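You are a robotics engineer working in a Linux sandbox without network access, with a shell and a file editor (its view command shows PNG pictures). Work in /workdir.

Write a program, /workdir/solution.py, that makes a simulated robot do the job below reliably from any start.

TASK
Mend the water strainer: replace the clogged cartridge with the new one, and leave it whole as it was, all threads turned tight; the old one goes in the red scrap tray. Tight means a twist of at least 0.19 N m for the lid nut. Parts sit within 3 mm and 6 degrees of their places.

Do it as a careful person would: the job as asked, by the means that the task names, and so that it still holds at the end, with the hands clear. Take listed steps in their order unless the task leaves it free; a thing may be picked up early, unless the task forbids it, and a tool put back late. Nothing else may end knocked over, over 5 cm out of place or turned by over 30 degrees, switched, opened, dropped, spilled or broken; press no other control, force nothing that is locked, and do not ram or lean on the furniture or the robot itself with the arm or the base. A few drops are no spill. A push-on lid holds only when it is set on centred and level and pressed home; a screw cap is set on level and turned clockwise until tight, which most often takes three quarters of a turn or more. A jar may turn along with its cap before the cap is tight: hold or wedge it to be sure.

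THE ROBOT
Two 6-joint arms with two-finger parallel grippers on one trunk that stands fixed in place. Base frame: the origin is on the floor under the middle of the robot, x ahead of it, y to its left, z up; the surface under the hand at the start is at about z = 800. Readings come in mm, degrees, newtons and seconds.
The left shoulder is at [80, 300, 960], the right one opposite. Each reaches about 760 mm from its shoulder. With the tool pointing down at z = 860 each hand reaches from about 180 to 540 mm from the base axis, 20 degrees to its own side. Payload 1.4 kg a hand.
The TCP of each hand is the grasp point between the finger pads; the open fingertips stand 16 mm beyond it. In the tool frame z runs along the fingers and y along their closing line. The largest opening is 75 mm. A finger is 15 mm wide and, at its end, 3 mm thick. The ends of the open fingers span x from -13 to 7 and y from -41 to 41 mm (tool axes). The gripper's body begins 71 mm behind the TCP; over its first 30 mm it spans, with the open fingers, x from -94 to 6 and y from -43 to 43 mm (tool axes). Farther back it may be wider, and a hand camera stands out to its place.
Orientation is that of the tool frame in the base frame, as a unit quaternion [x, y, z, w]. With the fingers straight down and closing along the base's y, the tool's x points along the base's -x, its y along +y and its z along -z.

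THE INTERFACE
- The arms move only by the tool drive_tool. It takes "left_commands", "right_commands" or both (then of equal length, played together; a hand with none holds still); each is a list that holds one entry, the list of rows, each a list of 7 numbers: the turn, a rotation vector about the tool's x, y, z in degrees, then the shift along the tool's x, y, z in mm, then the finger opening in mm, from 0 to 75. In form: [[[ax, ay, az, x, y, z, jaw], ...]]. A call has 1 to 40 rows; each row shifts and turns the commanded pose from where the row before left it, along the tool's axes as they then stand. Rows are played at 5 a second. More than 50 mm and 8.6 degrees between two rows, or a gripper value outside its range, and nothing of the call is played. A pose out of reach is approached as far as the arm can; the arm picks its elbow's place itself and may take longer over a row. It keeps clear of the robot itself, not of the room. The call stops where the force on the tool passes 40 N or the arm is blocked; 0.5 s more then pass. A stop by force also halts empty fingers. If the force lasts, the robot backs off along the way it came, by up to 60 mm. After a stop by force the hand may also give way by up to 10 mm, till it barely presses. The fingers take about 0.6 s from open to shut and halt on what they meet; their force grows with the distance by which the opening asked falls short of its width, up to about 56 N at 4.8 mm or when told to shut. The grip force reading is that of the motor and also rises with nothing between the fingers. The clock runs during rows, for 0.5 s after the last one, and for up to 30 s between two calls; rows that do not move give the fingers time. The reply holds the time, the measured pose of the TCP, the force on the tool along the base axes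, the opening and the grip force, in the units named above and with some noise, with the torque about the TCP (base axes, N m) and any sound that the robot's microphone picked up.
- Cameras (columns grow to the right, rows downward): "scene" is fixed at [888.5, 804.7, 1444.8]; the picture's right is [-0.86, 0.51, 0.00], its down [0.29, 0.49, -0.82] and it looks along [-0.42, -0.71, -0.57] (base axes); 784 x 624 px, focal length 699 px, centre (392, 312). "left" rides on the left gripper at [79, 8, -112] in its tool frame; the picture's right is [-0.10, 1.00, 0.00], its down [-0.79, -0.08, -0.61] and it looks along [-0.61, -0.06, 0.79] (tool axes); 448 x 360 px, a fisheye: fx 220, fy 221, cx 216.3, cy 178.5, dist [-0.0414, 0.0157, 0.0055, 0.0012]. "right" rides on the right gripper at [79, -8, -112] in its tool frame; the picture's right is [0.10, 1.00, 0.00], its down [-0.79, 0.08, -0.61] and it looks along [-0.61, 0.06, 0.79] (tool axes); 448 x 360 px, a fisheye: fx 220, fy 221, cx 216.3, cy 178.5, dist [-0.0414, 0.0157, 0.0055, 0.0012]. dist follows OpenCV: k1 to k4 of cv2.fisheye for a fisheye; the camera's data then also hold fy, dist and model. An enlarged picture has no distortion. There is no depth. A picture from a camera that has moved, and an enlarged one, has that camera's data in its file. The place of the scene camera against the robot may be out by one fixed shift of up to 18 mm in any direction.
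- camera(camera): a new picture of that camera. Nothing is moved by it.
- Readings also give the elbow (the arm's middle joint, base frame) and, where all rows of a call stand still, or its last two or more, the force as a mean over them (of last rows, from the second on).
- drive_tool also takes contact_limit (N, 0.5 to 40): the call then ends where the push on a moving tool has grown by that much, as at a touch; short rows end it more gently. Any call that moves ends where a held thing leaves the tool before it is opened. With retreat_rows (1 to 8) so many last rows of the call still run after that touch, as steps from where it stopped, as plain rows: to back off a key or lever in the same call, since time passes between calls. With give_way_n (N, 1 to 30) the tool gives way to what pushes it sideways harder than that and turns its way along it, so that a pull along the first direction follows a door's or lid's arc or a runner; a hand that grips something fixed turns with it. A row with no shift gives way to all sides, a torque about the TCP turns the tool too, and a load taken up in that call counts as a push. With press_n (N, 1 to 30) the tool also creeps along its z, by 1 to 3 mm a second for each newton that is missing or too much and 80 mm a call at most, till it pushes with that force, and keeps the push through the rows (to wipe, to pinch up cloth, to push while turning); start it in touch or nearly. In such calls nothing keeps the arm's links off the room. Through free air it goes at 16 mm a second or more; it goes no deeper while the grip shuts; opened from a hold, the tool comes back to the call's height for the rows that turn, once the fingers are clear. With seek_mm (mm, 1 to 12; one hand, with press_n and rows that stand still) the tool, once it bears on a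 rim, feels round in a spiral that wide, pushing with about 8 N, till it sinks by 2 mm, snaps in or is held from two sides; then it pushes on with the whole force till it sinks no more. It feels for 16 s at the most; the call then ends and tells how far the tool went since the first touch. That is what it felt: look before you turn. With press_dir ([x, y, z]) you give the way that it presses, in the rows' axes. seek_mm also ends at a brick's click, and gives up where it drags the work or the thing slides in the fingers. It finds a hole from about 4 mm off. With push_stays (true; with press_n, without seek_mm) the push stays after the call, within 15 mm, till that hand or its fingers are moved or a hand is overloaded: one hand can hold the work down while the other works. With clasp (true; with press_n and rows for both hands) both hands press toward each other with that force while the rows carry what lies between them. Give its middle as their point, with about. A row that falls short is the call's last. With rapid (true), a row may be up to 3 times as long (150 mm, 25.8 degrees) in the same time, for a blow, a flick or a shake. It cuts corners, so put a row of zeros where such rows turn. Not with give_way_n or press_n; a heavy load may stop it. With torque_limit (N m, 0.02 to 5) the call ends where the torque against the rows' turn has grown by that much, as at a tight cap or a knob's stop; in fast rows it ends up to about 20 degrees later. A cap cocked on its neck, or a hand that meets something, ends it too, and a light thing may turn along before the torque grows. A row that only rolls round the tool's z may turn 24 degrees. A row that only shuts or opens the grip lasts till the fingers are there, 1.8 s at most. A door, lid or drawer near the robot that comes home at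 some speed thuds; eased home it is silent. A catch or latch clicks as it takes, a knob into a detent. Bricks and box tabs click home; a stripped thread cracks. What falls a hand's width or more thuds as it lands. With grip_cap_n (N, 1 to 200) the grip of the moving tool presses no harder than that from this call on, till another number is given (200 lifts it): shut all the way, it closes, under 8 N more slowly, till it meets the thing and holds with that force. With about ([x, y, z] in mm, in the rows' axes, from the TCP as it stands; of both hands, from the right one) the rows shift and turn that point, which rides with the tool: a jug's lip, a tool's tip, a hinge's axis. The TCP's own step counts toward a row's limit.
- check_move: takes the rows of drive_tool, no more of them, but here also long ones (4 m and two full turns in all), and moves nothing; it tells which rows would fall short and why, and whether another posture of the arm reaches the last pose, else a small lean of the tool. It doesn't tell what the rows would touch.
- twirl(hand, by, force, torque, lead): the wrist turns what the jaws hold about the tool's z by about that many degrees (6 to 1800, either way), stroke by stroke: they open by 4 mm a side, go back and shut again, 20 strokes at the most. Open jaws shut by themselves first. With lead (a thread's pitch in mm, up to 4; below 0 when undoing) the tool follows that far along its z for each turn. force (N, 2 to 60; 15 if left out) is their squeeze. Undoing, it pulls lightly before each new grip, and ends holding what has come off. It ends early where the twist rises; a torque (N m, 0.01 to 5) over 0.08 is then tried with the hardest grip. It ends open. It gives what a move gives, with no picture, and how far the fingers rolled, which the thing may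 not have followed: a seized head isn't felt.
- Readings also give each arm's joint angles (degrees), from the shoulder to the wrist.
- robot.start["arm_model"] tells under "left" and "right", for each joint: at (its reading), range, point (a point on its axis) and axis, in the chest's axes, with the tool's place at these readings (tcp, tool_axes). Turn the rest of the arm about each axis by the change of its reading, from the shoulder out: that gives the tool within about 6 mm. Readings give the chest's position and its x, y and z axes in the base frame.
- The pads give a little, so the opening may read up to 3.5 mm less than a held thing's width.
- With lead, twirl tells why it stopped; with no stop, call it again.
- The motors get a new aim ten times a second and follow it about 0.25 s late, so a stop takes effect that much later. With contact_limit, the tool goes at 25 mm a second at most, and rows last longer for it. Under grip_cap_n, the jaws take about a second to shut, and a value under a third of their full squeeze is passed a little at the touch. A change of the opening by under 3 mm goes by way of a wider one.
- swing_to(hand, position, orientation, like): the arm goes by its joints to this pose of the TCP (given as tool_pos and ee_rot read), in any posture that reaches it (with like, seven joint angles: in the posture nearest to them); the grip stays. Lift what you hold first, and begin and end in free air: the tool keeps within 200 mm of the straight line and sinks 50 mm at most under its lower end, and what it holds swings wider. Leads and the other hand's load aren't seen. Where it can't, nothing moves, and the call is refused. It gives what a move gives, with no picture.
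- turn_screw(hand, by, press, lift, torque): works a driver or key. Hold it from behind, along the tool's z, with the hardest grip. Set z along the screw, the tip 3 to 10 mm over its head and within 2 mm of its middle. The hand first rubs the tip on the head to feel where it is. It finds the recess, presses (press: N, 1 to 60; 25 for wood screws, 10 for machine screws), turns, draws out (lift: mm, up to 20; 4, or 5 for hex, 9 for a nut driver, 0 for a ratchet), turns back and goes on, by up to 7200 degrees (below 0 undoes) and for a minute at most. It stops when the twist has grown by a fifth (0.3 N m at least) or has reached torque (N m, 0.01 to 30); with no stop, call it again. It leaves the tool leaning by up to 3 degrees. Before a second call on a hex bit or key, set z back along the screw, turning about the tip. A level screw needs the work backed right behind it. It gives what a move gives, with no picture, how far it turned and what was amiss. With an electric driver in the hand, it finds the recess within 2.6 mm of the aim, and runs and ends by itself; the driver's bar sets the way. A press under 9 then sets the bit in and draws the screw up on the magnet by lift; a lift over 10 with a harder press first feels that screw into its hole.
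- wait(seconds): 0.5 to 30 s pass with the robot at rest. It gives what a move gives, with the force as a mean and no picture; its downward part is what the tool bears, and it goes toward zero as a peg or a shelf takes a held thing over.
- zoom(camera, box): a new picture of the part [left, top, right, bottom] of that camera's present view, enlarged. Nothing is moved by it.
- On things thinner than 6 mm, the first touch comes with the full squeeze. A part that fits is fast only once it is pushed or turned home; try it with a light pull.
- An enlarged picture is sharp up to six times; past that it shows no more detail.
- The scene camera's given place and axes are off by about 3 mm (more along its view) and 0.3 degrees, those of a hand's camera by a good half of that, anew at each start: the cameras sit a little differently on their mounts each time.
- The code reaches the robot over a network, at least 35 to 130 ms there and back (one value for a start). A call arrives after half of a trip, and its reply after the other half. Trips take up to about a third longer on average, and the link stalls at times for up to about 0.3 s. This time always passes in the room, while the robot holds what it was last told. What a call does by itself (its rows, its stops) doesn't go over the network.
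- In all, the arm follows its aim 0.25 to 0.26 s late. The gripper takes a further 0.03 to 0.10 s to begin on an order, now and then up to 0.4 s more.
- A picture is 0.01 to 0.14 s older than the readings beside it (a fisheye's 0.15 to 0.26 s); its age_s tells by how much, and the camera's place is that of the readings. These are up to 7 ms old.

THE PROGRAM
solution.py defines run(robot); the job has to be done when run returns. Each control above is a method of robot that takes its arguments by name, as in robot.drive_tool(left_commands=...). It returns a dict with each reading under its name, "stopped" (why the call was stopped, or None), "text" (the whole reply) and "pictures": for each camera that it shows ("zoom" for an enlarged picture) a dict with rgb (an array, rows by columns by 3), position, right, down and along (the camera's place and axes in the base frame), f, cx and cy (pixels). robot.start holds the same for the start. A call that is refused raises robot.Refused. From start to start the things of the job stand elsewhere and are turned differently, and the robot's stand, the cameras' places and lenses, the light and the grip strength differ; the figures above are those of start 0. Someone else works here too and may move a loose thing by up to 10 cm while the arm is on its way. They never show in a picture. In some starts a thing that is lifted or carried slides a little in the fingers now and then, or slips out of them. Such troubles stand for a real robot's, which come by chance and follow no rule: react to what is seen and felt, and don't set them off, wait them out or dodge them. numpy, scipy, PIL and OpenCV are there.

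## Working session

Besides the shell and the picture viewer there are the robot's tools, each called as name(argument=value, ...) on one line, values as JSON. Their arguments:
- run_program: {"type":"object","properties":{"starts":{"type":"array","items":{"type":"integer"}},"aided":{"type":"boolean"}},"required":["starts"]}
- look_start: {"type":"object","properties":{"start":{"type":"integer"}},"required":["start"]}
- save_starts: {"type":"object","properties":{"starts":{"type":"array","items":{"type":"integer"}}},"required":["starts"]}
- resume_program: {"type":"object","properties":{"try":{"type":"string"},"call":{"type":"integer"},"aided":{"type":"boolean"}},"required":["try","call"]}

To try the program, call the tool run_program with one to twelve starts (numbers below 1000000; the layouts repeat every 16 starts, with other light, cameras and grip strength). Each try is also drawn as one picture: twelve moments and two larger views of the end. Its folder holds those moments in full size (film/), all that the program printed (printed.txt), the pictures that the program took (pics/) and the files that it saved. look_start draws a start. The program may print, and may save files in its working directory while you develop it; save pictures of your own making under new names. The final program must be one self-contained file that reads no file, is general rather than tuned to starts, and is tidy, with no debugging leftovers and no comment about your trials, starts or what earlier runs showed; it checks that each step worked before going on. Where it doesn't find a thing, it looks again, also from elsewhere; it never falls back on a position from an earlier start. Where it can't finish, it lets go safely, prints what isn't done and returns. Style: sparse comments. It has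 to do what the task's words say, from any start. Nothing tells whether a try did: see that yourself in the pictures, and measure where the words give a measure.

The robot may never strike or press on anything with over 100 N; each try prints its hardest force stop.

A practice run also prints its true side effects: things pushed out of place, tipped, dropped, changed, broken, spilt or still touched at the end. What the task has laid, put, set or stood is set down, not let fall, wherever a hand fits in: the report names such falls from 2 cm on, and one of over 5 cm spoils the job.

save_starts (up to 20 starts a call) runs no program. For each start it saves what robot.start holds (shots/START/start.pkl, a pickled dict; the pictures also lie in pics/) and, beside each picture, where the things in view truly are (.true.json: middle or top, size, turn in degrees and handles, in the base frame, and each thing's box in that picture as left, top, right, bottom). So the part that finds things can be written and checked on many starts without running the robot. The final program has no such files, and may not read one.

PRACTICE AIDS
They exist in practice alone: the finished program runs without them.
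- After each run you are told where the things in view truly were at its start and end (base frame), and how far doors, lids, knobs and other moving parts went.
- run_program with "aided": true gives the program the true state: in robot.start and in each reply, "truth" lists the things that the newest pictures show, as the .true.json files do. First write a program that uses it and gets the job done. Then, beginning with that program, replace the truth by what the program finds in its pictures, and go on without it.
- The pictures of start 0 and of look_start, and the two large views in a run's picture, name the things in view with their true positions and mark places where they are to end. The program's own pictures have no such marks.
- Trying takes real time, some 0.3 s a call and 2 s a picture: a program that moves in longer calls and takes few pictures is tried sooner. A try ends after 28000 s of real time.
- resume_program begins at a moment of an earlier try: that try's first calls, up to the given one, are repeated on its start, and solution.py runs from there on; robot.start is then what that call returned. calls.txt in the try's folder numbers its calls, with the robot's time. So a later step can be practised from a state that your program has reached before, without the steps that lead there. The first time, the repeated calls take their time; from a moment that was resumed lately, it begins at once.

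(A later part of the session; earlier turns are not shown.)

run_program(starts=[3,16,11,12,9,23,13,18,20,22,26,30], aided=true)

```text
start 3: the program ran to its end; ended at 972 s after 554 calls; force stops 0; side effects: none; picture: runs/022_start3/film.png
truly, at the start (base frame, mm): strainer body middle [450.0, -50.0, 830.0], turned -91.0 degrees; new cartridge middle [526.0, -233.0, 825.0], turned -114.0 degrees; strainer lid middle [450.0, -50.0, 854.0], turned -91.0 degrees; lid nut middle [451.0, 6.0, 858.0], turned -91.0 degrees; lid nut middle [448.0, -106.0, 858.0], turned -91.0 degrees; red scrap tray top [435.0, 131.0, 804.0], turned -89.0 degrees; strainer leaflet middle [401.0, 443.0, 933.0], turned -89.0 degrees; spares board middle [395.0, -315.0, 810.0], turned -90.0 degrees; scrap tray middle [435.0, 131.0, 815.0], turned -89.0 degrees; yellow sample pin middle [598.0, 207.0, 831.0], turned -90.0 degrees; white sample pin middle [590.0, 183.0, 831.0], turned -90.0 degrees; green sample pin middle [620.0, 279.0, 831.0], turned -90.0 degrees; silver sample puck middle [620.0, 300.0, 812.0], turned -90.0 degrees; green sample pin middle [622.0, 207.0, 831.0], turned -90.0 degrees; red sample pin middle [610.0, 169.0, 831.0], turned -90.0 degrees; red sample puck middle [610.0, 190.0, 812.0], turned -90.0 degrees
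truly, at the end (base frame, mm): strainer body middle [450.0, -50.0, 830.0], turned -91.0 degrees; new cartridge middle [449.0, -51.0, 833.0], turned -91.0 degrees; strainer lid middle [449.0, -50.0, 854.0], turned -91.0 degrees; lid nut middle [451.0, 6.0, 858.0], turned -153.0 degrees; lid nut middle [448.0, -106.0, 858.0], turned 55.0 degrees; clogged cartridge middle [432.0, 121.0, 829.0], turned -63.0 degrees; red scrap tray top [435.0, 131.0, 804.0], turned -89.0 degrees; spares board middle [395.0, -315.0, 810.0], turned -90.0 degrees; strainer leaflet middle [401.0, 443.0, 933.0], turned -89.0 degrees; scrap tray middle [435.0, 131.0, 815.0], turned -89.0 degrees; left shutter lamp middle [602.0, -473.0, 885.0], turned -90.0 degrees; x-ray lamp middle [563.0, -550.0, 885.0], turned -90.0 degrees; white sample pin middle [590.0, 183.0, 831.0], turned -90.0 degrees; yellow sample pin middle [598.0, 207.0, 831.0], turned -90.0 degrees; tool head middle [605.0, -254.0, 825.0], turned 147.0 degrees; green sample pin middle [620.0, 279.0, 831.0], turned -90.0 degrees
truly, parts that move: table top drawer slides from 0 (shut) to 340 (open) mm: 0 at the start, 0 to 0 on the way, 0 at the end; right shutter button slides from 0 (shut) to 3 (open) mm: -0 at the start, -0 to -0 on the way, -0 at the end; left shutter button slides from 0 (shut) to 3 (open) mm: -0 at the start, -0 to -0 on the way, -0 at the end; scan button slides from 0 (shut) to 3 (open) mm: -0 at the start, -0 to -0 on the way, -0 at the end; voltage dial turns from 0 (shut) to 270 (open) degrees: 270 at the start, 270 to 270 on the way, 270 at the end; left mirror knob turns from -150 (shut) to 150 (open) degrees: 0 at the start, 0 to 0 on the way, 0 at the end
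Stopped: the fingers missed a nut. Not done: screw on the first nut.

start 16: the program ran to its end; ended at 752 s after 424 calls; force stops 0; side effects: none; picture: runs/022_start16/film.png
truly, at the start (base frame, mm): strainer body middle [378.0, -104.0, 830.0], turned -77.0 degrees; new cartridge middle [478.0, -89.0, 825.0], turned 152.0 degrees; strainer lid middle [378.0, -104.0, 854.0], turned -77.0 degrees; lid nut middle [365.0, -50.0, 858.0], turned -77.0 degrees; lid nut middle [391.0, -159.0, 858.0], turned -77.0 degrees; red scrap tray top [418.0, 113.0, 804.0], turned -89.0 degrees; strainer leaflet middle [383.0, 401.0, 933.0], turned -92.0 degrees; spares board middle [395.0, -372.0, 810.0], turned -101.0 degrees; scrap tray middle [418.0, 113.0, 815.0], turned -89.0 degrees; tool head middle [555.0, -304.0, 825.0], turned 147.0 degrees; green sample pin middle [570.0, 229.0, 831.0], turned -90.0 degrees; silver sample puck middle [570.0, 250.0, 812.0], turned -90.0 degrees; yellow sample pin middle [548.0, 157.0, 831.0], turned -90.0 degrees; white sample pin middle [540.0, 133.0, 831.0], turned -90.0 degrees; yellow sample pin middle [590.0, 243.0, 831.0], turned -90.0 degrees; green sample pin middle [572.0, 157.0, 831.0], turned -90.0 degrees
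truly, at the end (base frame, mm): strainer body middle [378.0, -104.0, 830.0], turned -77.0 degrees; new cartridge middle [378.0, -104.0, 833.0], turned 153.0 degrees; strainer lid middle [377.0, -104.0, 854.0], turned -77.0 degrees; lid nut middle [365.0, -50.0, 858.0], turned -116.0 degrees; lid nut middle [391.0, -159.0, 858.0], turned -115.0 degrees; clogged cartridge middle [416.0, 104.0, 829.0], turned -40.0 degrees; red scrap tray top [418.0, 113.0, 804.0], turned -89.0 degrees; strainer leaflet middle [383.0, 401.0, 933.0], turned -92.0 degrees; spares board middle [395.0, -372.0, 810.0], turned -101.0 degrees; scrap tray middle [418.0, 113.0, 815.0], turned -89.0 degrees; tool head middle [555.0, -304.0, 825.0], turned 147.0 degrees; left shutter lamp middle [552.0, -523.0, 885.0], turned -90.0 degrees; x-ray lamp middle [513.0, -600.0, 885.0], turned -90.0 degrees; yellow sample pin middle [548.0, 157.0, 831.0], turned -90.0 degrees; green sample pin middle [570.0, 229.0, 831.0], turned -90.0 degrees; white sample pin middle [540.0, 133.0, 831.0], turned -90.0 degrees
truly, parts that move: table top drawer slides from 0 (shut) to 340 (open) mm: 0 at the start, 0 to 0 on the way, 0 at the end; right shutter button slides from 0 (shut) to 3 (open) mm: -0 at the start, -0 to -0 on the way, -0 at the end; scan button slides from 0 (shut) to 3 (open) mm: -0 at the start, -0 to -0 on the way, -0 at the end; left shutter button slides from 0 (shut) to 3 (open) mm: -0 at the start, -0 to -0 on the way, -0 at the end
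The strainer is mended.

start 11: the program ran to its end; ended at 836 s after 497 calls; force stops 0; side effects: none; picture: runs/022_start11/film.png
truly, at the start (base frame, mm): strainer body middle [402.0, 49.0, 830.0], turned -47.0 degrees; new cartridge middle [529.0, 4.0, 825.0], turned -101.0 degrees; strainer lid middle [402.0, 49.0, 854.0], turned -47.0 degrees; lid nut middle [364.0, 90.0, 858.0], turned -47.0 degrees; lid nut middle [441.0, 8.0, 858.0], turned -47.0 degrees; red scrap tray top [392.0, 242.0, 804.0], turned -106.0 degrees; spares board middle [395.0, -216.0, 810.0], turned -94.0 degrees; left shutter lamp middle [602.0, -373.0, 885.0], turned -90.0 degrees; x-ray lamp middle [564.0, -450.0, 885.0], turned -90.0 degrees; scrap tray middle [392.0, 242.0, 815.0], turned -106.0 degrees; right shutter lamp middle [549.0, -526.0, 885.0], turned -90.0 degrees; tool head middle [605.0, -154.0, 825.0], turned 147.0 degrees; left mirror knob middle [690.0, -387.0, 1039.0], turned to 0.0 degrees (shut -150.0, open 150.0); white sample pin middle [590.0, 284.0, 831.0], turned -90.0 degrees; yellow sample pin middle [598.0, 307.0, 831.0], turned -90.0 degrees; red sample pin middle [610.0, 269.0, 831.0], turned -90.0 degrees
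truly, at the end (base frame, mm): strainer body middle [402.0, 49.0, 830.0], turned -47.0 degrees; strainer lid middle [402.0, 50.0, 854.0], turned -47.0 degrees; lid nut middle [364.0, 90.0, 858.0], turned -163.0 degrees; lid nut middle [441.0, 8.0, 858.0], turned -82.0 degrees; clogged cartridge middle [392.0, 230.0, 829.0], turned -17.0 degrees; red scrap tray top [392.0, 242.0, 804.0], turned -106.0 degrees; scrap tray middle [392.0, 242.0, 815.0], turned -106.0 degrees; spares board middle [395.0, -216.0, 810.0], turned -94.0 degrees; strainer leaflet middle [394.0, 547.0, 933.0], turned -92.0 degrees; x-ray lamp middle [564.0, -450.0, 885.0], turned -90.0 degrees; left shutter lamp middle [602.0, -373.0, 885.0], turned -90.0 degrees; right shutter lamp middle [549.0, -526.0, 885.0], turned -90.0 degrees; white sample pin middle [590.0, 284.0, 831.0], turned -90.0 degrees; yellow sample pin middle [598.0, 307.0, 831.0], turned -90.0 degrees; red sample pin middle [610.0, 269.0, 831.0], turned -90.0 degrees; red sample puck middle [610.0, 290.0, 812.0], turned -90.0 degrees
truly, parts that move: left mirror knob turns from -150 (shut) to 150 (open) degrees: 0 at the start, 0 to 0 on the way, 0 at the end; right shutter button slides from 0 (shut) to 3 (open) mm: -0 at the start, -0 to -0 on the way, -0 at the end; scan button slides from 0 (shut) to 3 (open) mm: -0 at the start, -0 to -0 on the way, -0 at the end; left shutter button slides from 0 (shut) to 3 (open) mm: -0 at the start, -0 to -0 on the way, -0 at the end; voltage dial turns from 0 (shut) to 270 (open) degrees: 270 at the start, 270 to 270 on the way, 270 at the end; cold stream switch turns from 0 (shut) to 90 (open) degrees: 90 at the start, 90 to 90 on the way, 90 at the end
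The strainer is mended.

start 12: the program ran to its end; ended at 884 s after 505 calls; force stops 0; side effects: none; picture: runs/022_start12/film.png
truly, at the start (base frame, mm): strainer body middle [470.0, 17.0, 830.0], turned -124.0 degrees; new cartridge middle [477.0, -264.0, 825.0], turned -174.0 degrees; strainer lid middle [470.0, 17.0, 854.0], turned -124.0 degrees; lid nut middle [501.0, 63.0, 858.0], turned -124.0 degrees; lid nut middle [438.0, -29.0, 858.0], turned -124.0 degrees; red scrap tray top [399.0, 200.0, 804.0], turned -95.0 degrees; spares board middle [334.0, -199.0, 810.0], turned -92.0 degrees; scrap tray middle [399.0, 200.0, 815.0], turned -95.0 degrees; left shutter lamp middle [552.0, -423.0, 885.0], turned -90.0 degrees; x-ray lamp middle [514.0, -500.0, 885.0], turned -90.0 degrees; tool head middle [555.0, -204.0, 825.0], turned 147.0 degrees; right shutter lamp middle [499.0, -576.0, 885.0], turned -90.0 degrees; left mirror knob middle [640.0, -437.0, 1039.0], turned to 0.0 degrees (shut -150.0, open 150.0); white sample pin middle [540.0, 234.0, 831.0], turned -90.0 degrees; red sample pin middle [560.0, 219.0, 831.0], turned -90.0 degrees; yellow sample pin middle [548.0, 257.0, 831.0], turned -90.0 degrees
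truly, at the end (base frame, mm): strainer body middle [470.0, 17.0, 830.0], turned -124.0 degrees; new cartridge middle [469.0, 17.0, 833.0], turned -142.0 degrees; strainer lid middle [470.0, 17.0, 854.0], turned -124.0 degrees; lid nut middle [501.0, 63.0, 858.0], turned -133.0 degrees; lid nut middle [438.0, -29.0, 858.0], turned -172.0 degrees; clogged cartridge middle [399.0, 191.0, 829.0], turned -97.0 degrees; red scrap tray top [399.0, 200.0, 804.0], turned -95.0 degrees; spares board middle [334.0, -199.0, 810.0], turned -92.0 degrees; strainer leaflet middle [351.0, 498.0, 933.0], turned -94.0 degrees; scrap tray middle [399.0, 200.0, 815.0], turned -95.0 degrees; left shutter lamp middle [552.0, -423.0, 885.0], turned -90.0 degrees; x-ray lamp middle [514.0, -500.0, 885.0], turned -90.0 degrees; right shutter lamp middle [499.0, -576.0, 885.0], turned -90.0 degrees; white sample pin middle [540.0, 234.0, 831.0], turned -90.0 degrees; yellow sample pin middle [548.0, 257.0, 831.0], turned -90.0 degrees; tool head middle [555.0, -204.0, 825.0], turned 147.0 degrees
truly, parts that move: left mirror knob turns from -150 (shut) to 150 (open) degrees: 0 at the start, 0 to 0 on the way, 0 at the end; right shutter button slides from 0 (shut) to 3 (open) mm: -0 at the start, -0 to -0 on the way, -0 at the end; left shutter button slides from 0 (shut) to 3 (open) mm: -0 at the start, -0 to -0 on the way, -0 at the end; scan button slides from 0 (shut) to 3 (open) mm: -0 at the start, -0 to -0 on the way, -0 at the end; x-ray off button slides from 0 (shut) to 3 (open) mm: -0 at the start, -0 to -0 on the way, -0 at the end
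The strainer is mended.

start 9: the program ran to its end; ended at 806 s after 430 calls; force stops 0; side effects: none; picture: runs/022_start9/film.png
truly, at the start (base frame, mm): strainer body middle [361.0, 25.0, 830.0], turned -29.0 degrees; new cartridge middle [479.0, -139.0, 825.0], turned 15.0 degrees; strainer lid middle [361.0, 25.0, 854.0], turned -29.0 degrees; lid nut middle [312.0, 52.0, 858.0], turned -29.0 degrees; lid nut middle [410.0, -2.0, 858.0], turned -29.0 degrees; red scrap tray top [411.0, 198.0, 804.0], turned -88.0 degrees; spares board middle [328.0, -168.0, 810.0], turned -90.0 degrees; scrap tray middle [411.0, 198.0, 815.0], turned -88.0 degrees; white sample pin middle [540.0, 233.0, 831.0], turned -90.0 degrees; yellow sample pin middle [548.0, 257.0, 831.0], turned -90.0 degrees; red sample pin middle [560.0, 219.0, 831.0], turned -90.0 degrees; strainer leaflet middle [358.0, 495.0, 933.0], turned -88.0 degrees; red sample puck middle [560.0, 240.0, 812.0], turned -90.0 degrees; green sample pin middle [572.0, 257.0, 831.0], turned -90.0 degrees; blue sample pin middle [580.0, 233.0, 831.0], turned -90.0 degrees; tool head middle [555.0, -204.0, 825.0], turned 147.0 degrees
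truly, at the end (base frame, mm): strainer body middle [361.0, 25.0, 830.0], turned -29.0 degrees; new cartridge middle [361.0, 26.0, 833.0], turned 34.0 degrees; strainer lid middle [360.0, 25.0, 854.0], turned -29.0 degrees; lid nut middle [312.0, 52.0, 858.0], turned -68.0 degrees; lid nut middle [410.0, -2.0, 858.0], turned -64.0 degrees; clogged cartridge middle [408.0, 185.0, 829.0], turned 5.0 degrees; red scrap tray top [411.0, 198.0, 804.0], turned -88.0 degrees; strainer leaflet middle [358.0, 495.0, 933.0], turned -88.0 degrees; spares board middle [328.0, -168.0, 810.0], turned -90.0 degrees; scrap tray middle [411.0, 198.0, 815.0], turned -88.0 degrees; x-ray lamp middle [513.0, -500.0, 885.0], turned -90.0 degrees; left shutter lamp middle [552.0, -423.0, 885.0], turned -90.0 degrees; right shutter lamp middle [499.0, -576.0, 885.0], turned -90.0 degrees; white sample pin middle [540.0, 233.0, 831.0], turned -90.0 degrees; yellow sample pin middle [548.0, 257.0, 831.0], turned -90.0 degrees; red sample pin middle [560.0, 219.0, 831.0], turned -90.0 degrees
truly, parts that move: right shutter button slides from 0 (shut) to 3 (open) mm: -0 at the start, -0 to -0 on the way, -0 at the end; left shutter button slides from 0 (shut) to 3 (open) mm: -0 at the start, -0 to -0 on the way, -0 at the end; scan button slides from 0 (shut) to 3 (open) mm: -0 at the start, -0 to -0 on the way, -0 at the end; left mirror knob turns from -150 (shut) to 150 (open) degrees: 0 at the start, 0 to 0 on the way, 0 at the end; voltage dial turns from 0 (shut) to 270 (open) degrees: 270 at the start, 270 to 270 on the way, 270 at the end; cold stream switch turns from 0 (shut) to 90 (open) degrees: 90 at the start, 90 to 90 on the way, 90 at the end
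The strainer is mended.

start 23: the program ran to its end; ended at 855 s after 488 calls; force stops 0; side effects: none; picture: runs/022_start23/film.png
truly, at the start (base frame, mm): strainer body middle [432.0, 11.0, 830.0], turned -70.0 degrees; new cartridge middle [456.0, -204.0, 831.0], turned -73.0 degrees; strainer lid middle [432.0, 11.0, 854.0], turned -70.0 degrees; lid nut middle [413.0, 64.0, 858.0], turned -70.0 degrees; lid nut middle [451.0, -41.0, 858.0], turned -70.0 degrees; red scrap tray top [409.0, 205.0, 804.0], turned -92.0 degrees; spares board middle [430.0, -274.0, 810.0], turned -73.0 degrees; left shutter lamp middle [602.0, -423.0, 885.0], turned -90.0 degrees; tool head middle [605.0, -204.0, 825.0], turned 147.0 degrees; x-ray lamp middle [564.0, -500.0, 885.0], turned -90.0 degrees; scrap tray middle [409.0, 205.0, 815.0], turned -92.0 degrees; right shutter lamp middle [549.0, -576.0, 885.0], turned -90.0 degrees; left mirror knob middle [690.0, -437.0, 1039.0], turned to 0.0 degrees (shut -150.0, open 150.0); scan button middle [738.0, -100.0, 863.0], slid to -0.0 (shut 0.0, open 3.0); white sample pin middle [590.0, 234.0, 831.0], turned -90.0 degrees; red sample pin middle [610.0, 219.0, 831.0], turned -90.0 degrees
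truly, at the end (base frame, mm): strainer body middle [432.0, 11.0, 830.0], turned -70.0 degrees; strainer lid middle [432.0, 11.0, 854.0], turned -70.0 degrees; lid nut middle [413.0, 64.0, 858.0], turned -101.0 degrees; lid nut middle [451.0, -41.0, 858.0], turned -110.0 degrees; clogged cartridge middle [407.0, 193.0, 829.0], turned -41.0 degrees; red scrap tray top [409.0, 205.0, 804.0], turned -92.0 degrees; spares board middle [430.0, -274.0, 810.0], turned -73.0 degrees; scrap tray middle [409.0, 205.0, 815.0], turned -92.0 degrees; strainer leaflet middle [418.0, 500.0, 933.0], turned -91.0 degrees; x-ray lamp middle [564.0, -500.0, 885.0], turned -90.0 degrees; left shutter lamp middle [602.0, -423.0, 885.0], turned -90.0 degrees; right shutter lamp middle [549.0, -576.0, 885.0], turned -90.0 degrees; tool head middle [605.0, -204.0, 825.0], turned 147.0 degrees; white sample pin middle [590.0, 234.0, 831.0], turned -90.0 degrees; yellow sample pin middle [598.0, 257.0, 831.0], turned -90.0 degrees
truly, parts that move: left mirror knob turns from -150 (shut) to 150 (open) degrees: 0 at the start, 0 to 0 on the way, 0 at the end; scan button slides from 0 (shut) to 3 (open) mm: -0 at the start, -0 to -0 on the way, -0 at the end; right shutter button slides from 0 (shut) to 3 (open) mm: -0 at the start, -0 to -0 on the way, -0 at the end; left shutter button slides from 0 (shut) to 3 (open) mm: -0 at the start, -0 to -0 on the way, -0 at the end; voltage dial turns from 0 (shut) to 270 (open) degrees: 270 at the start, 270 to 270 on the way, 270 at the end
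The strainer is mended.

start 13: the program ran to its end; ended at 787 s after 447 calls; force stops 0; side effects: none; picture: runs/022_start13/film.png
truly, at the start (base frame, mm): strainer body middle [472.0, 77.0, 830.0], turned -120.0 degrees; new cartridge middle [392.0, -111.0, 831.0], turned -97.0 degrees; strainer lid middle [472.0, 77.0, 854.0], turned -120.0 degrees; lid nut middle [500.0, 126.0, 858.0], turned -120.0 degrees; lid nut middle [444.0, 29.0, 858.0], turned -120.0 degrees; red scrap tray top [369.0, 265.0, 804.0], turned -104.0 degrees; spares board middle [340.0, -165.0, 810.0], turned -97.0 degrees; left shutter lamp middle [552.0, -373.0, 885.0], turned -90.0 degrees; x-ray lamp middle [514.0, -450.0, 885.0], turned -90.0 degrees; scrap tray middle [369.0, 265.0, 815.0], turned -104.0 degrees; right shutter lamp middle [499.0, -526.0, 885.0], turned -90.0 degrees; tool head middle [555.0, -154.0, 825.0], turned 147.0 degrees; left mirror knob middle [640.0, -387.0, 1039.0], turned to 0.0 degrees (shut -150.0, open 150.0); white sample pin middle [540.0, 284.0, 831.0], turned -90.0 degrees; yellow sample pin middle [548.0, 307.0, 831.0], turned -90.0 degrees; red sample pin middle [560.0, 269.0, 831.0], turned -90.0 degrees
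truly, at the end (base frame, mm): strainer body middle [472.0, 77.0, 830.0], turned -120.0 degrees; new cartridge middle [472.0, 78.0, 833.0], turned -75.0 degrees; strainer lid middle [471.0, 78.0, 854.0], turned -120.0 degrees; lid nut middle [500.0, 126.0, 858.0], turned -159.0 degrees; lid nut middle [444.0, 29.0, 858.0], turned -159.0 degrees; clogged cartridge middle [364.0, 255.0, 829.0], turned -95.0 degrees; red scrap tray top [369.0, 265.0, 804.0], turned -104.0 degrees; scrap tray middle [369.0, 265.0, 815.0], turned -104.0 degrees; spares board middle [340.0, -165.0, 810.0], turned -97.0 degrees; x-ray lamp middle [514.0, -450.0, 885.0], turned -90.0 degrees; left shutter lamp middle [552.0, -373.0, 885.0], turned -90.0 degrees; strainer leaflet middle [344.0, 570.0, 933.0], turned -91.0 degrees; right shutter lamp middle [499.0, -526.0, 885.0], turned -90.0 degrees; white sample pin middle [540.0, 284.0, 831.0], turned -90.0 degrees; yellow sample pin middle [548.0, 307.0, 831.0], turned -90.0 degrees; red sample pin middle [560.0, 269.0, 831.0], turned -90.0 degrees
truly, parts that move: left mirror knob turns from -150 (shut) to 150 (open) degrees: 0 at the start, 0 to 0 on the way, 0 at the end; right shutter button slides from 0 (shut) to 3 (open) mm: -0 at the start, -0 to -0 on the way, -0 at the end; scan button slides from 0 (shut) to 3 (open) mm: -0 at the start, -0 to -0 on the way, -0 at the end; left shutter button slides from 0 (shut) to 3 (open) mm: -0 at the start, -0 to -0 on the way, -0 at the end; x-ray off button slides from 0 (shut) to 3 (open) mm: -0 at the start, -0 to -0 on the way, -0 at the end; voltage dial turns from 0 (shut) to 270 (open) degrees: 270 at the start, 270 to 270 on the way, 270 at the end
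The strainer is mended.

start 18: the program ran to its end; ended at 913 s after 517 calls; force stops 0; side effects: none; picture: runs/022_start18/film.png
truly, at the start (base frame, mm): strainer body middle [441.0, -23.0, 830.0], turned -125.0 degrees; new cartridge middle [297.0, 33.0, 825.0], turned 166.0 degrees; strainer lid middle [441.0, -23.0, 854.0], turned -125.0 degrees; lid nut middle [474.0, 23.0, 858.0], turned -125.0 degrees; lid nut middle [409.0, -68.0, 858.0], turned -125.0 degrees; red scrap tray top [405.0, 155.0, 804.0], turned -90.0 degrees; scrap tray middle [405.0, 155.0, 815.0], turned -90.0 degrees; spares board middle [366.0, -258.0, 810.0], turned -73.0 degrees; white sample pin middle [540.0, 184.0, 831.0], turned -90.0 degrees; yellow sample pin middle [548.0, 207.0, 831.0], turned -90.0 degrees; red sample pin middle [560.0, 169.0, 831.0], turned -90.0 degrees; strainer leaflet middle [365.0, 448.0, 933.0], turned -92.0 degrees; tool head middle [555.0, -254.0, 825.0], turned 147.0 degrees; red sample puck middle [560.0, 190.0, 812.0], turned -90.0 degrees; green sample pin middle [572.0, 207.0, 831.0], turned -90.0 degrees; blue sample pin middle [580.0, 184.0, 831.0], turned -90.0 degrees
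truly, at the end (base frame, mm): strainer body middle [441.0, -23.0, 830.0], turned -125.0 degrees; strainer lid middle [441.0, -22.0, 854.0], turned -125.0 degrees; lid nut middle [409.0, -68.0, 858.0], turned -164.0 degrees; lid nut middle [474.0, 23.0, 858.0], turned -143.0 degrees; clogged cartridge middle [403.0, 147.0, 829.0], turned -96.0 degrees; red scrap tray top [405.0, 155.0, 804.0], turned -90.0 degrees; strainer leaflet middle [365.0, 448.0, 933.0], turned -92.0 degrees; spares board middle [366.0, -258.0, 810.0], turned -73.0 degrees; scrap tray middle [405.0, 155.0, 815.0], turned -90.0 degrees; left shutter lamp middle [552.0, -473.0, 885.0], turned -90.0 degrees; x-ray lamp middle [514.0, -550.0, 885.0], turned -90.0 degrees; tool head middle [555.0, -254.0, 825.0], turned 147.0 degrees; white sample pin middle [540.0, 184.0, 831.0], turned -90.0 degrees; yellow sample pin middle [548.0, 207.0, 831.0], turned -90.0 degrees; green sample pin middle [570.0, 279.0, 831.0], turned -90.0 degrees; silver sample puck middle [570.0, 300.0, 812.0], turned -90.0 degrees
truly, parts that move: right shutter button slides from 0 (shut) to 3 (open) mm: -0 at the start, -0 to -0 on the way, -0 at the end; left shutter button slides from 0 (shut) to 3 (open) mm: -0 at the start, -0 to -0 on the way, -0 at the end; scan button slides from 0 (shut) to 3 (open) mm: -0 at the start, -0 to -0 on the way, -0 at the end; x-ray off button slides from 0 (shut) to 3 (open) mm: -0 at the start, -0 to -0 on the way, -0 at the end
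The strainer is mended.

start 20: the program ran to its end; ended at 737 s after 401 calls; force stops 0; side effects: none; picture: runs/022_start20/film.png
truly, at the start (base frame, mm): strainer body middle [462.0, -107.0, 830.0], turned -99.0 degrees; new cartridge middle [312.0, -47.0, 825.0], turned -160.0 degrees; strainer lid middle [462.0, -107.0, 854.0], turned -99.0 degrees; lid nut middle [470.0, -51.0, 858.0], turned -99.0 degrees; lid nut middle [453.0, -162.0, 858.0], turned -99.0 degrees; red scrap tray top [371.0, 102.0, 804.0], turned -97.0 degrees; strainer leaflet middle [361.0, 402.0, 933.0], turned -96.0 degrees; spares board middle [392.0, -352.0, 810.0], turned -89.0 degrees; scrap tray middle [371.0, 102.0, 815.0], turned -97.0 degrees; green sample pin middle [570.0, 229.0, 831.0], turned -90.0 degrees; silver sample puck middle [570.0, 250.0, 812.0], turned -90.0 degrees; yellow sample pin middle [548.0, 157.0, 831.0], turned -90.0 degrees; white sample pin middle [540.0, 134.0, 831.0], turned -90.0 degrees; yellow sample pin middle [590.0, 244.0, 831.0], turned -90.0 degrees; tool head middle [555.0, -304.0, 825.0], turned 147.0 degrees; green sample pin middle [572.0, 157.0, 831.0], turned -90.0 degrees
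truly, at the end (base frame, mm): strainer body middle [461.0, -107.0, 830.0], turned -99.0 degrees; new cartridge middle [462.0, -106.0, 833.0], turned 179.0 degrees; strainer lid middle [461.0, -107.0, 854.0], turned -99.0 degrees; lid nut middle [470.0, -51.0, 858.0], turned -137.0 degrees; lid nut middle [453.0, -162.0, 858.0], turned -139.0 degrees; clogged cartridge middle [368.0, 90.0, 829.0], turned -98.0 degrees; red scrap tray top [371.0, 102.0, 804.0], turned -97.0 degrees; strainer leaflet middle [361.0, 402.0, 933.0], turned -96.0 degrees; spares board middle [392.0, -352.0, 810.0], turned -89.0 degrees; scrap tray middle [371.0, 102.0, 815.0], turned -97.0 degrees; tool head middle [555.0, -304.0, 825.0], turned 147.0 degrees; left shutter lamp middle [552.0, -523.0, 885.0], turned -90.0 degrees; x-ray lamp middle [514.0, -600.0, 885.0], turned -90.0 degrees; green sample pin middle [570.0, 229.0, 831.0], turned -90.0 degrees; yellow sample pin middle [548.0, 157.0, 831.0], turned -90.0 degrees; silver sample puck middle [570.0, 250.0, 812.0], turned -90.0 degrees
truly, parts that move: table top drawer slides from 0 (shut) to 340 (open) mm: 0 at the start, 0 to 0 on the way, 0 at the end; right shutter button slides from 0 (shut) to 3 (open) mm: -0 at the start, -0 to -0 on the way, -0 at the end; left shutter button slides from 0 (shut) to 3 (open) mm: -0 at the start, -0 to -0 on the way, -0 at the end; scan button slides from 0 (shut) to 3 (open) mm: -0 at the start, -0 to -0 on the way, -0 at the end; voltage dial turns from 0 (shut) to 270 (open) degrees: 270 at the start, 270 to 270 on the way, 270 at the end
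The strainer is mended.

start 22: the program ran to its end; ended at 792 s after 465 calls; force stops 0; side effects: none; picture: runs/022_start22/film.png
truly, at the start (base frame, mm): strainer body middle [430.0, 13.0, 830.0], turned -109.0 degrees; new cartridge middle [527.0, -182.0, 825.0], turned 171.0 degrees; strainer lid middle [430.0, 13.0, 854.0], turned -109.0 degrees; lid nut middle [448.0, 65.0, 858.0], turned -109.0 degrees; lid nut middle [411.0, -40.0, 858.0], turned -109.0 degrees; red scrap tray top [415.0, 208.0, 804.0], turned -88.0 degrees; scrap tray middle [415.0, 208.0, 815.0], turned -88.0 degrees; spares board middle [403.0, -239.0, 810.0], turned -82.0 degrees; white sample pin middle [590.0, 234.0, 831.0], turned -90.0 degrees; yellow sample pin middle [598.0, 257.0, 831.0], turned -90.0 degrees; red sample pin middle [610.0, 219.0, 831.0], turned -90.0 degrees; red sample puck middle [610.0, 240.0, 812.0], turned -90.0 degrees; left shutter lamp middle [602.0, -423.0, 885.0], turned -90.0 degrees; green sample pin middle [622.0, 257.0, 831.0], turned -90.0 degrees; blue sample pin middle [630.0, 234.0, 831.0], turned -90.0 degrees; x-ray lamp middle [564.0, -500.0, 885.0], turned -90.0 degrees
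truly, at the end (base frame, mm): strainer body middle [430.0, 13.0, 830.0], turned -109.0 degrees; strainer lid middle [430.0, 13.0, 854.0], turned -109.0 degrees; lid nut middle [448.0, 65.0, 858.0], turned -150.0 degrees; lid nut middle [411.0, -40.0, 858.0], turned -136.0 degrees; clogged cartridge middle [409.0, 199.0, 829.0], turned -79.0 degrees; red scrap tray top [415.0, 208.0, 804.0], turned -88.0 degrees; spares board middle [403.0, -239.0, 810.0], turned -82.0 degrees; scrap tray middle [415.0, 208.0, 815.0], turned -88.0 degrees; strainer leaflet middle [409.0, 513.0, 933.0], turned -92.0 degrees; x-ray lamp middle [564.0, -500.0, 885.0], turned -90.0 degrees; left shutter lamp middle [602.0, -423.0, 885.0], turned -90.0 degrees; white sample pin middle [590.0, 234.0, 831.0], turned -90.0 degrees; right shutter lamp middle [549.0, -576.0, 885.0], turned -90.0 degrees; yellow sample pin middle [598.0, 257.0, 831.0], turned -90.0 degrees; red sample pin middle [610.0, 219.0, 831.0], turned -90.0 degrees; green sample pin middle [620.0, 329.0, 831.0], turned -90.0 degrees
truly, parts that move: right shutter button slides from 0 (shut) to 3 (open) mm: -0 at the start, -0 to -0 on the way, -0 at the end; scan button slides from 0 (shut) to 3 (open) mm: -0 at the start, -0 to -0 on the way, -0 at the end; left shutter button slides from 0 (shut) to 3 (open) mm: -0 at the start, -0 to -0 on the way, -0 at the end; voltage dial turns from 0 (shut) to 270 (open) degrees: 270 at the start, 270 to 270 on the way, 270 at the end
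The strainer is mended.

start 26: the program ran to its end; ended at 737 s after 412 calls; force stops 0; side effects: none; picture: runs/022_start26/film.png
truly, at the start (base frame, mm): strainer body middle [460.0, 116.0, 830.0], turned -103.0 degrees; new cartridge middle [478.0, -31.0, 825.0], turned -51.0 degrees; strainer lid middle [460.0, 116.0, 854.0], turned -103.0 degrees; lid nut middle [472.0, 171.0, 858.0], turned -103.0 degrees; lid nut middle [447.0, 62.0, 858.0], turned -103.0 degrees; red scrap tray top [389.0, 300.0, 804.0], turned -93.0 degrees; x-ray lamp middle [514.0, -400.0, 885.0], turned -90.0 degrees; left shutter lamp middle [552.0, -323.0, 885.0], turned -90.0 degrees; spares board middle [409.0, -156.0, 810.0], turned -89.0 degrees; right shutter lamp middle [499.0, -476.0, 885.0], turned -90.0 degrees; scrap tray middle [389.0, 300.0, 815.0], turned -93.0 degrees; left mirror knob middle [640.0, -337.0, 1039.0], turned to 0.0 degrees (shut -150.0, open 150.0); tool head middle [555.0, -104.0, 825.0], turned 147.0 degrees; white sample pin middle [540.0, 334.0, 831.0], turned -90.0 degrees; red sample pin middle [560.0, 319.0, 831.0], turned -90.0 degrees; yellow sample pin middle [548.0, 357.0, 831.0], turned -90.0 degrees
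truly, at the end (base frame, mm): strainer body middle [459.0, 116.0, 830.0], turned -103.0 degrees; new cartridge middle [460.0, 116.0, 833.0], turned -37.0 degrees; strainer lid middle [459.0, 117.0, 854.0], turned -103.0 degrees; lid nut middle [472.0, 171.0, 858.0], turned -143.0 degrees; lid nut middle [446.0, 62.0, 858.0], turned -144.0 degrees; clogged cartridge middle [383.0, 290.0, 829.0], turned -78.0 degrees; red scrap tray top [389.0, 300.0, 804.0], turned -93.0 degrees; scrap tray middle [389.0, 300.0, 815.0], turned -93.0 degrees; x-ray lamp middle [514.0, -400.0, 885.0], turned -90.0 degrees; right shutter lamp middle [499.0, -476.0, 885.0], turned -90.0 degrees; spares board middle [409.0, -156.0, 810.0], turned -89.0 degrees; left shutter lamp middle [552.0, -323.0, 885.0], turned -90.0 degrees; white sample pin middle [540.0, 334.0, 831.0], turned -90.0 degrees; strainer leaflet middle [363.0, 619.0, 933.0], turned -87.0 degrees; yellow sample pin middle [548.0, 357.0, 831.0], turned -90.0 degrees; red sample pin middle [560.0, 319.0, 831.0], turned -90.0 degrees
truly, parts that move: left mirror knob turns from -150 (shut) to 150 (open) degrees: 0 at the start, 0 to 0 on the way, 0 at the end; scan button slides from 0 (shut) to 3 (open) mm: -0 at the start, -0 to -0 on the way, -0 at the end; right shutter button slides from 0 (shut) to 3 (open) mm: -0 at the start, -0 to -0 on the way, -0 at the end; left shutter button slides from 0 (shut) to 3 (open) mm: -0 at the start, -0 to -0 on the way, -0 at the end; x-ray off button slides from 0 (shut) to 3 (open) mm: -0 at the start, -0 to -0 on the way, -0 at the end; voltage dial turns from 0 (shut) to 270 (open) degrees: 270 at the start, 270 to 270 on the way, 270 at the end
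The strainer is mended.

start 30: the program ran to its end; ended at 765 s after 428 calls; force stops 0; side effects: none; picture: runs/022_start30/film.png
truly, at the start (base frame, mm): strainer body middle [375.0, 6.0, 830.0], turned -107.0 degrees; new cartridge middle [464.0, 20.0, 825.0], turned 3.0 degrees; strainer lid middle [375.0, 6.0, 854.0], turned -107.0 degrees; lid nut middle [392.0, 60.0, 858.0], turned -107.0 degrees; lid nut middle [359.0, -47.0, 858.0], turned -107.0 degrees; red scrap tray top [341.0, 218.0, 804.0], turned -91.0 degrees; scrap tray middle [341.0, 218.0, 815.0], turned -91.0 degrees; spares board middle [383.0, -274.0, 810.0], turned -103.0 degrees; tool head middle [555.0, -204.0, 825.0], turned 147.0 degrees; white sample pin middle [540.0, 233.0, 831.0], turned -90.0 degrees; red sample pin middle [560.0, 219.0, 831.0], turned -90.0 degrees; yellow sample pin middle [548.0, 257.0, 831.0], turned -90.0 degrees; red sample puck middle [560.0, 240.0, 812.0], turned -90.0 degrees; blue sample pin middle [580.0, 233.0, 831.0], turned -90.0 degrees; green sample pin middle [572.0, 257.0, 831.0], turned -90.0 degrees; strainer leaflet middle [371.0, 512.0, 933.0], turned -91.0 degrees
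truly, at the end (base frame, mm): strainer body middle [375.0, 6.0, 830.0], turned -107.0 degrees; new cartridge middle [375.0, 7.0, 833.0], turned -6.0 degrees; strainer lid middle [375.0, 6.0, 854.0], turned -107.0 degrees; lid nut middle [392.0, 60.0, 858.0], turned -117.0 degrees; lid nut middle [359.0, -47.0, 858.0], turned -146.0 degrees; clogged cartridge middle [333.0, 211.0, 829.0], turned -72.0 degrees; red scrap tray top [341.0, 218.0, 804.0], turned -91.0 degrees; spares board middle [383.0, -274.0, 810.0], turned -103.0 degrees; scrap tray middle [341.0, 218.0, 815.0], turned -91.0 degrees; strainer leaflet middle [371.0, 512.0, 933.0], turned -91.0 degrees; left shutter lamp middle [552.0, -423.0, 885.0], turned -90.0 degrees; x-ray lamp middle [513.0, -500.0, 885.0], turned -90.0 degrees; right shutter lamp middle [499.0, -576.0, 885.0], turned -90.0 degrees; white sample pin middle [540.0, 233.0, 831.0], turned -90.0 degrees; yellow sample pin middle [548.0, 257.0, 831.0], turned -90.0 degrees; tool head middle [555.0, -204.0, 825.0], turned 147.0 degrees
truly, parts that move: right shutter button slides from 0 (shut) to 3 (open) mm: -0 at the start, -0 to -0 on the way, -0 at the end; scan button slides from 0 (shut) to 3 (open) mm: -0 at the start, -0 to -0 on the way, -0 at the end; left shutter button slides from 0 (shut) to 3 (open) mm: -0 at the start, -0 to -0 on the way, -0 at the end; voltage dial turns from 0 (shut) to 270 (open) degrees: 270 at the start, 270 to 270 on the way, 270 at the end; left mirror knob turns from -150 (shut) to 150 (open) degrees: 0 at the start, 0 to 0 on the way, 0 at the end
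The strainer is mended.
```

```bash
cd /workdir; for s in 3 16 11 12 9 23 13 18 20 22 26 30; do echo "== $s"; grep -E "TROUBLE|LOST|FOUND|STOP|gate|SOUND|SLOW" runs/022_start$s/out.txt 2>/dev/null | cut -c1-190; done; ls runs/022_start3
```

```text
== 3
[6|13]    SLOW 10 6.4 [33.  47.3 46.1 76.6 91.8 -0.6]
[17|24]    SLOW 9 7.1 [  9.9 -24.2 121.   64.2  95.2   7. ]
[21|29]    SLOW 13 5.3 [ 58.   15.5  85.6  61.8 101.3  24.3]
[24|34]    SLOW 11 4.4 [26.7 38.9 69.5 62.3 91.9 -1.2]
[75|155] STOP stopped in row 14 (right hand): the held thing left the tool; the commanded pose is now the measured one t: 155.2
[75|155] TROUBLE Trouble('a move was stopped') play:628 < drive:642 < move:654 < travel:940 < park:1301 < take_off_nut:1509 < <lambda>:884
[75|155] LOST a nut [ 397.5 -148.8  875.8] lid nut [353, -127, 808] y-126 t180 | lid nut [451, 6, 858] y-91 t0 | lid nut [353, -127, 808] y-126 t180
[82|158] FOUND a nut [ 361.9 -124.7  798. ] -0 lid nut [353, -127, 808] y-126 t180 | lid nut [451, 6, 858] y-91 t0 | lid nut [353, -127, 808] y-126 t180
[83|165]    SLOW 10 7.1 [ -7.5 -19.1 113.4  76.3  90.5  -9.6]
[88|175]    SLOW 12 6.3 [36.1 57.2 37.9 75.  89.4 -2.9]
[404|718] STOP stopped in row 9 (right hand): the held thing left the tool; the commanded pose is now the measured one t: 718.3
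[404|718] TROUBLE Trouble('a move was stopped') play:628 < drive:642 < move:654 < rise:929 < fetch:1221 < screw_on:1445 < <lambda>:891
[404|718] LOST a nut [ 364.  -120.   863.1] lid nut [350, -116, 808] y-123 t180 | lid nut [451, 6, 858] y-153 t0 | lid nut [350, -116, 808] y-123 t180
[410|726]    SLOW 3 4.4 [ 31.2  18.2 100.6  51.4  92.9  -0.8]
[414|733]    SLOW 8 5.1 [ 31.1  19.  100.5  51.1  92.2  -1.1]
[461|804] TROUBLE Trouble('the fingers missed a nut') shut_on:1190 < regrip:1412 < screw_on:1452 < <lambda>:891
[466|814]    SLOW 22 8.0 [ 46.3  -8.4 108.6  63.5 103.5  33. ]
[469|820]    SLOW 11 5.9 [26.9 38.2 70.4 61.7 91.8 -1.4]
[479|835] TROUBLE Trouble('the fingers missed a nut') shut_on:1190 < straddle:1405 < screw_on:1448 < <lambda>:891
[484|846]    SLOW 22 8.1 [ 46.   -8.  108.4  63.9 103.4  32.7]
[487|852]    SLOW 11 6.1 [26.9 38.8 69.4 62.4 91.9 -1.3]
[497|868] TROUBLE Trouble('the fingers missed a nut') shut_on:1190 < straddle:1405 < screw_on:1448 < <lambda>:891
[502|878]    SLOW 22 8.4 [ 46.1  -8.1 108.5  63.6 103.3  32.8]
[505|884]    SLOW 11 6.0 [26.9 38.7 69.6 62.3 91.8 -1.4]
[515|900] TROUBLE Trouble('the fingers missed a nut') shut_on:1190 < straddle:1405 < screw_on:1448 < <lambda>:891
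[520|910]    SLOW 22 8.3 [ 46.3  -8.  108.2  64.1 103.4  33.1]
[523|917]    SLOW 11 6.4 [26.7 39.3 69.  62.6 91.5 -1.6]
[533|932] TROUBLE Trouble('the fingers missed a nut') shut_on:1190 < straddle:1405 < screw_on:1448 < <lambda>:891
[538|943]    SLOW 22 8.3 [ 46.   -7.9 108.1  64.1 103.4  32.6]
[541|949]    SLOW 11 5.8 [26.7 38.8 69.5 62.4 91.7 -1.6]
[551|964] TROUBLE Trouble('the fingers missed a nut') shut_on:1190 < straddle:1405 < screw_on:1448 < <lambda>:891
== 16
[6|12]    SLOW 8 6.0 [32.6 20.9 88.2 60.2 91.6  0.3]
[14|20]    SLOW 9 5.0 [  9.6 -24.9 121.5  63.   94.    7.3]
[157|318]    SLOW 12 9.1 [51.9 48.6 53.9 54.5 89.9  2.1]
[188|358] FOUND the new cartridge [488.4 -31.6 800.3] -0 artridge [490, -36, 825] y152 t0 | artridge [416, 104, 829] y-40 t0 | lid nut [310, 39, 808] y-81 t0 | lid nut [273, -56, 808] y-69 t
[189|362]    SLOW 5 3.6 [32.7 52.3 46.4 65.4 91.4 -0.3]
== 11
[6|13]    SLOW 10 6.3 [46.5 53.6 34.1 81.5 88.8 -0.8]
[14|22]    SLOW 9 4.8 [  8.2 -23.7 120.   63.3  90.5   6.4]
[25|40]    SLOW 12 6.5 [37.6 49.6 50.7 66.6 89.6  2.1]
[281|476]    SLOW 7 4.8 [ 31.9   1.  119.4  47.1  85.3 -25. ]
[288|483]    SLOW 7 4.7 [59.4 11.8 89.6 57.1 98.9 29.4]
[294|488]    SLOW 7 4.6 [ 42.7  12.3  92.9  54.9 100.7  32.9]
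[300|493]    SLOW 11 5.4 [  1.2 -22.9 114.3  74.3  90.3   3.9]
[306|498]    SLOW 11 5.0 [ 45.1  -7.  108.1  62.4  99.7  32.2]
[312|498] FOUND a nut [366.6 149.2 802.3] -0 lid nut [460, 128, 808] y-49 t0 | lid nut [378, 149, 808] y-60 t0 | lid nut [460, 128, 808] y-49 t0
[313|503]    SLOW 8 5.1 [ -9.7 -18.6 113.6  74.4  87.1  -8.8]
== 12
[6|13]    SLOW 9 6.2 [  8.6 -23.5 119.7  64.1  92.9   7.9]
[9|20]    SLOW 15 7.4 [41.  52.2 35.5 76.9 89.9  1. ]
[11|23]    SLOW 4 3.2 [39.2 51.7 35.  74.4 90.1 -2.8]
[12|23]    gate [-6.4 -5.7 -7.1 -1.2  0.9  0. ] 120.73972939050924
[14|28]    SLOW 11 4.4 [ 45.9 -11.1 113.4  55.4 102.   31.5]
[19|33]    SLOW 9 5.0 [  9.1 -25.  121.5  56.8  93.5   4.6]
[88|183]    SLOW 13 5.9 [28.7 60.4 31.3 77.1 90.7  2.4]
[162|337] STOP stopped in row 9 (left hand): the held thing left the tool; the commanded pose is now the measured one t: 336.8
[162|337] TROUBLE Trouble('a move was stopped') play:628 < drive:642 < move:654 < lift_out:1238 < take_off_lid:1514
[162|337] LOST the lid [464.2   6.  888.6] iner lid [470, 17, 854] y-124 t0 | lid nut [320, -60, 808] y-136 t0 | lid nut [309, 116, 808] y-150 t0 | lid nut [320, -60, 808] y-136 t0
[168|344]    SLOW 4 5.3 [34.5 49.4 51.1 63.9 89.4  1.6]
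[386|680]    SLOW 7 4.9 [ 46.5  17.9 101.4  44.4  90.6  -4.9]
[392|683] FOUND a nut [300.8   9.9 802.1] 0 lid nut [312, 10, 808] y-135 t0 | lid nut [501, 64, 858] y-133 t0 | lid nut [312, 10, 808] y-135 t0
[393|689]    SLOW 11 5.8 [54.3 27.4 87.2 48.5 90.8 -3.4]
== 9
[6|14]    SLOW 10 6.6 [47.  38.3 60.7 68.8 89.2  0.2]
[14|23]    SLOW 9 5.4 [  8.6 -24.6 122.   60.7  92.    9.4]
[20|32]    SLOW 9 4.1 [40.3 43.  62.5 62.2 89.4  0.2]
[163|346]    SLOW 9 5.9 [41.7 31.  82.2 57.5 87.6  2.6]
[191|386]    SLOW 12 6.4 [ 44.9  -8.8 108.4  61.3 100.7  34. ]
[194|386] FOUND the new cartridge [509.  -48.1 800.1] 0 artridge [515, -52, 825] y15 t0 | artridge [408, 185, 829] y5 t0 | lid nut [456, -296, 808] y-101 t0 | lid nut [278, -32, 808] y-34 t0
[195|391]    SLOW 13 5.4 [28.3 56.9 37.6 68.8 88.8 -0.2]
[209|412]    SLOW 7 3.7 [47.2 34.3 76.5 53.9 89.7  0.2]
== 23
[6|14]    SLOW 11 6.9 [40.3 55.2 31.7 81.4 89.4  1.2]
[17|24]    SLOW 9 6.5 [  8.8 -27.  125.   58.1  92.8  10.7]
[21|30]    SLOW 13 5.0 [56.6 12.5 89.8 55.4 97.5 28. ]
[25|34]    gate [-2.1 -4.7 -4.8 -0.8  1.1 -0.8] 38.0020924516304
[91|179]    SLOW 10 5.8 [33.2 38.9 72.4 64.8 91.5 -0.4]
[196|378] FOUND the tray [428.5 189.4 798.1] -5 ray lamp [564, -500, 885] y-90 t0 | rap tray [409, 205, 815] y-92 t0 | y bottle [410, 120, 571] y-70 t0 | lid nut [313, 114, 808] y-91 t0 | li
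[210|397] FOUND the new cartridge [ 465.8 -226.2  807.4] 0 artridge [456, -204, 831] y-73 t0 | artridge [407, 193, 829] y-41 t0 | lid nut [313, 114, 808] y-91 t0 | lid nut [382, -129, 808] y
[211|400]    SLOW 4 3.3 [12.8 24.6 91.6 46.5 88.8  2.5]
[301|515]    SLOW 7 5.0 [ 33.3  14.7 105.3  55.1  89.7   0. ]
[307|517] FOUND a nut [329.2  34.  801.9] -0 lid nut [382, -129, 808] y-92 t0 | lid nut [318, 52, 808] y-91 t0 | lid nut [382, -129, 808] y-92 t0
[308|522]    SLOW 8 4.8 [41.6 24.4 93.2 57.6 90.2 -0.8]
[399|690] FOUND a nut [ 386.2 -147.8  801.6] -0 lid nut [382, -129, 808] y-92 t0 | lid nut [413, 64, 858] y-101 t0 | lid nut [382, -129, 808] y-92 t0
== 13
[6|13]    SLOW 9 6.1 [  8.7 -22.8 119.3  63.9  93.2   8.5]
[9|21]    SLOW 15 8.1 [41.7 54.  32.5 80.7 88.   0.4]
[11|25]    SLOW 4 4.3 [43.6 53.5 33.4 78.5 89.1  2.7]
[12|25]    gate [-6.  -6.  -9.2 -0.9  1.4 -0.2] 141.8807141745214
[14|30]    SLOW 11 5.1 [ 45.7 -12.6 116.   56.1 100.8  37.1]
[22|37]    SLOW 9 6.6 [  8.2 -28.4 127.8  56.8  91.7  10.9]
[26|42]    SLOW 13 4.9 [56.6 14.7 86.4 57.2 98.3 28.1]
[34|55]    SLOW 11 6.0 [34.7 44.4 61.2 63.6 90.1  2. ]
[195|368] TROUBLE KeyError('yaw') tr:814 < find:1096 < scrap_old:1544
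[198|374]    SLOW 4 6.0 [  7.1   9.6 105.2  55.7  89.1   7. ]
== 18
[6|14]    SLOW 10 6.7 [38.2 48.2 43.2 76.4 93.1  1.3]
[14|24]    SLOW 9 5.3 [  9.7 -24.2 119.3  62.4  95.6   8. ]
[87|181]    SLOW 12 6.0 [32.3 56.4 38.3 73.1 86.1  2. ]
[303|535] FOUND a nut [355.5  21.3 801.1] 0 lid nut [364, 13, 808] y-133 t0 | lid nut [395, 54, 808] y-145 t0 | lid nut [364, 13, 808] y-133 t0
[304|540]    SLOW 7 5.1 [42.2 30.9 82.  54.9 84.9  1.7]
[397|706]    SLOW 26 8.0 [ 33.6  54.8  46.9  76.9  74.6 -90.7]
[421|742]    SLOW 11 5.6 [ 46.8  -8.  107.5  61.9 105.   34.6]
[428|747]    SLOW 9 5.8 [  9.7 -23.7 119.2  62.9  96.1   8.3]
[432|747] FOUND a nut [387.7  57.8 802.2] -0 lid nut [474, 23, 858] y-143 t0 | lid nut [395, 54, 808] y-145 t0 | lid nut [474, 23, 858] y-143 t0
[433|753]    SLOW 15 6.0 [48.  53.  43.2 72.  95.7 14.3]
== 20
[6|12]    SLOW 10 6.5 [26.5 39.  59.9 69.1 89.4  0.2]
[14|21]    SLOW 9 5.1 [  8.8 -24.6 121.3  61.6  92.3   6.9]
== 22
[8|19]    SLOW 10 6.5 [41.6 53.5 34.4 81.6 90.2 -0.2]
[19|28]    SLOW 9 6.1 [  8.8 -23.9 120.3  62.9  92.3   6.2]
[23|33]    SLOW 13 4.9 [56.5 16.1 84.9 60.3 98.6 22.7]
[89|176]    SLOW 11 5.9 [31.3 40.7 66.3 59.8 89.3  0.1]
[342|602]    SLOW 7 4.5 [56.  37.9 70.1 58.2 89.4  0.4]
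[350|610]    SLOW 7 5.0 [59.6 11.2 91.2 56.4 98.6 27.7]
[357|615]    SLOW 7 4.9 [ 43.2  11.4  93.7  54.4 100.8  31.4]
[364|621]    SLOW 12 6.0 [  1.5 -22.3 114.9  73.3  90.4   2.5]
[367|621] FOUND a nut [ 329.2 -111.8  800.8] 0 lid nut [330, -114, 808] y-121 t0 | lid nut [448, 65, 858] y-150 t0 | lid nut [330, -114, 808] y-121 t0
== 26
[6|14]    SLOW 10 7.8 [47.2 52.9 35.4 81.  90.8 -0.1]
[8|19]    SLOW 4 4.4 [47.8 55.3 30.4 80.  91.6  1. ]
[11|24]    SLOW 11 5.1 [ 46.2  -9.5 111.4  57.8 102.9  35. ]
[16|28]    SLOW 9 4.7 [  9.8 -24.8 122.3  59.1  94.9   9.2]
[27|47]    SLOW 11 6.5 [32.6 41.2 66.3 60.7 91.  -1.5]
== 30
[6|13]    SLOW 9 6.1 [44.4 35.5 64.3 65.6 87.5  3.2]
[17|24]    SLOW 9 6.6 [  7.8 -23.3 118.4  60.6  89.7  11.5]
[158|317] STOP stopped in row 7 (right hand): the held thing left the tool; the commanded pose is now the measured one t: 317.0
[158|317] TROUBLE Trouble('a move was stopped') play:628 < drive:642 < move:654 < travel:940 < park:1301 < take_off_lid:1516
[158|317] LOST the lid [271.5  65.4 888.5] iner lid [318, 35, 812] y-104 t0 | lid nut [435, -79, 808] y-135 t0 | lid nut [265, -60, 808] y-122 t0 | lid nut [435, -79, 808] y-135 t0
[165|319] FOUND the lid [298.4  36.1 800.9] -104 iner lid [318, 35, 812] y-104 t0 | lid nut [435, -79, 808] y-135 t0 | lid nut [265, -60, 808] y-122 t0 | lid nut [435, -79, 808] y-135 t0
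[166|329]    SLOW 12 10.3 [-10.2 -18.8 113.2  70.   86.   -3.4]
[171|339]    SLOW 10 5.9 [44.3 34.4 77.9 55.5 89.7  1.2]
[382|672]    SLOW 26 7.5 [38.4 26.2 94.9 55.3 96.3 95.5]
calls.txt
dbg
film
film.png
notes.pkl
out.txt
pics
printed.txt
solution.py
```

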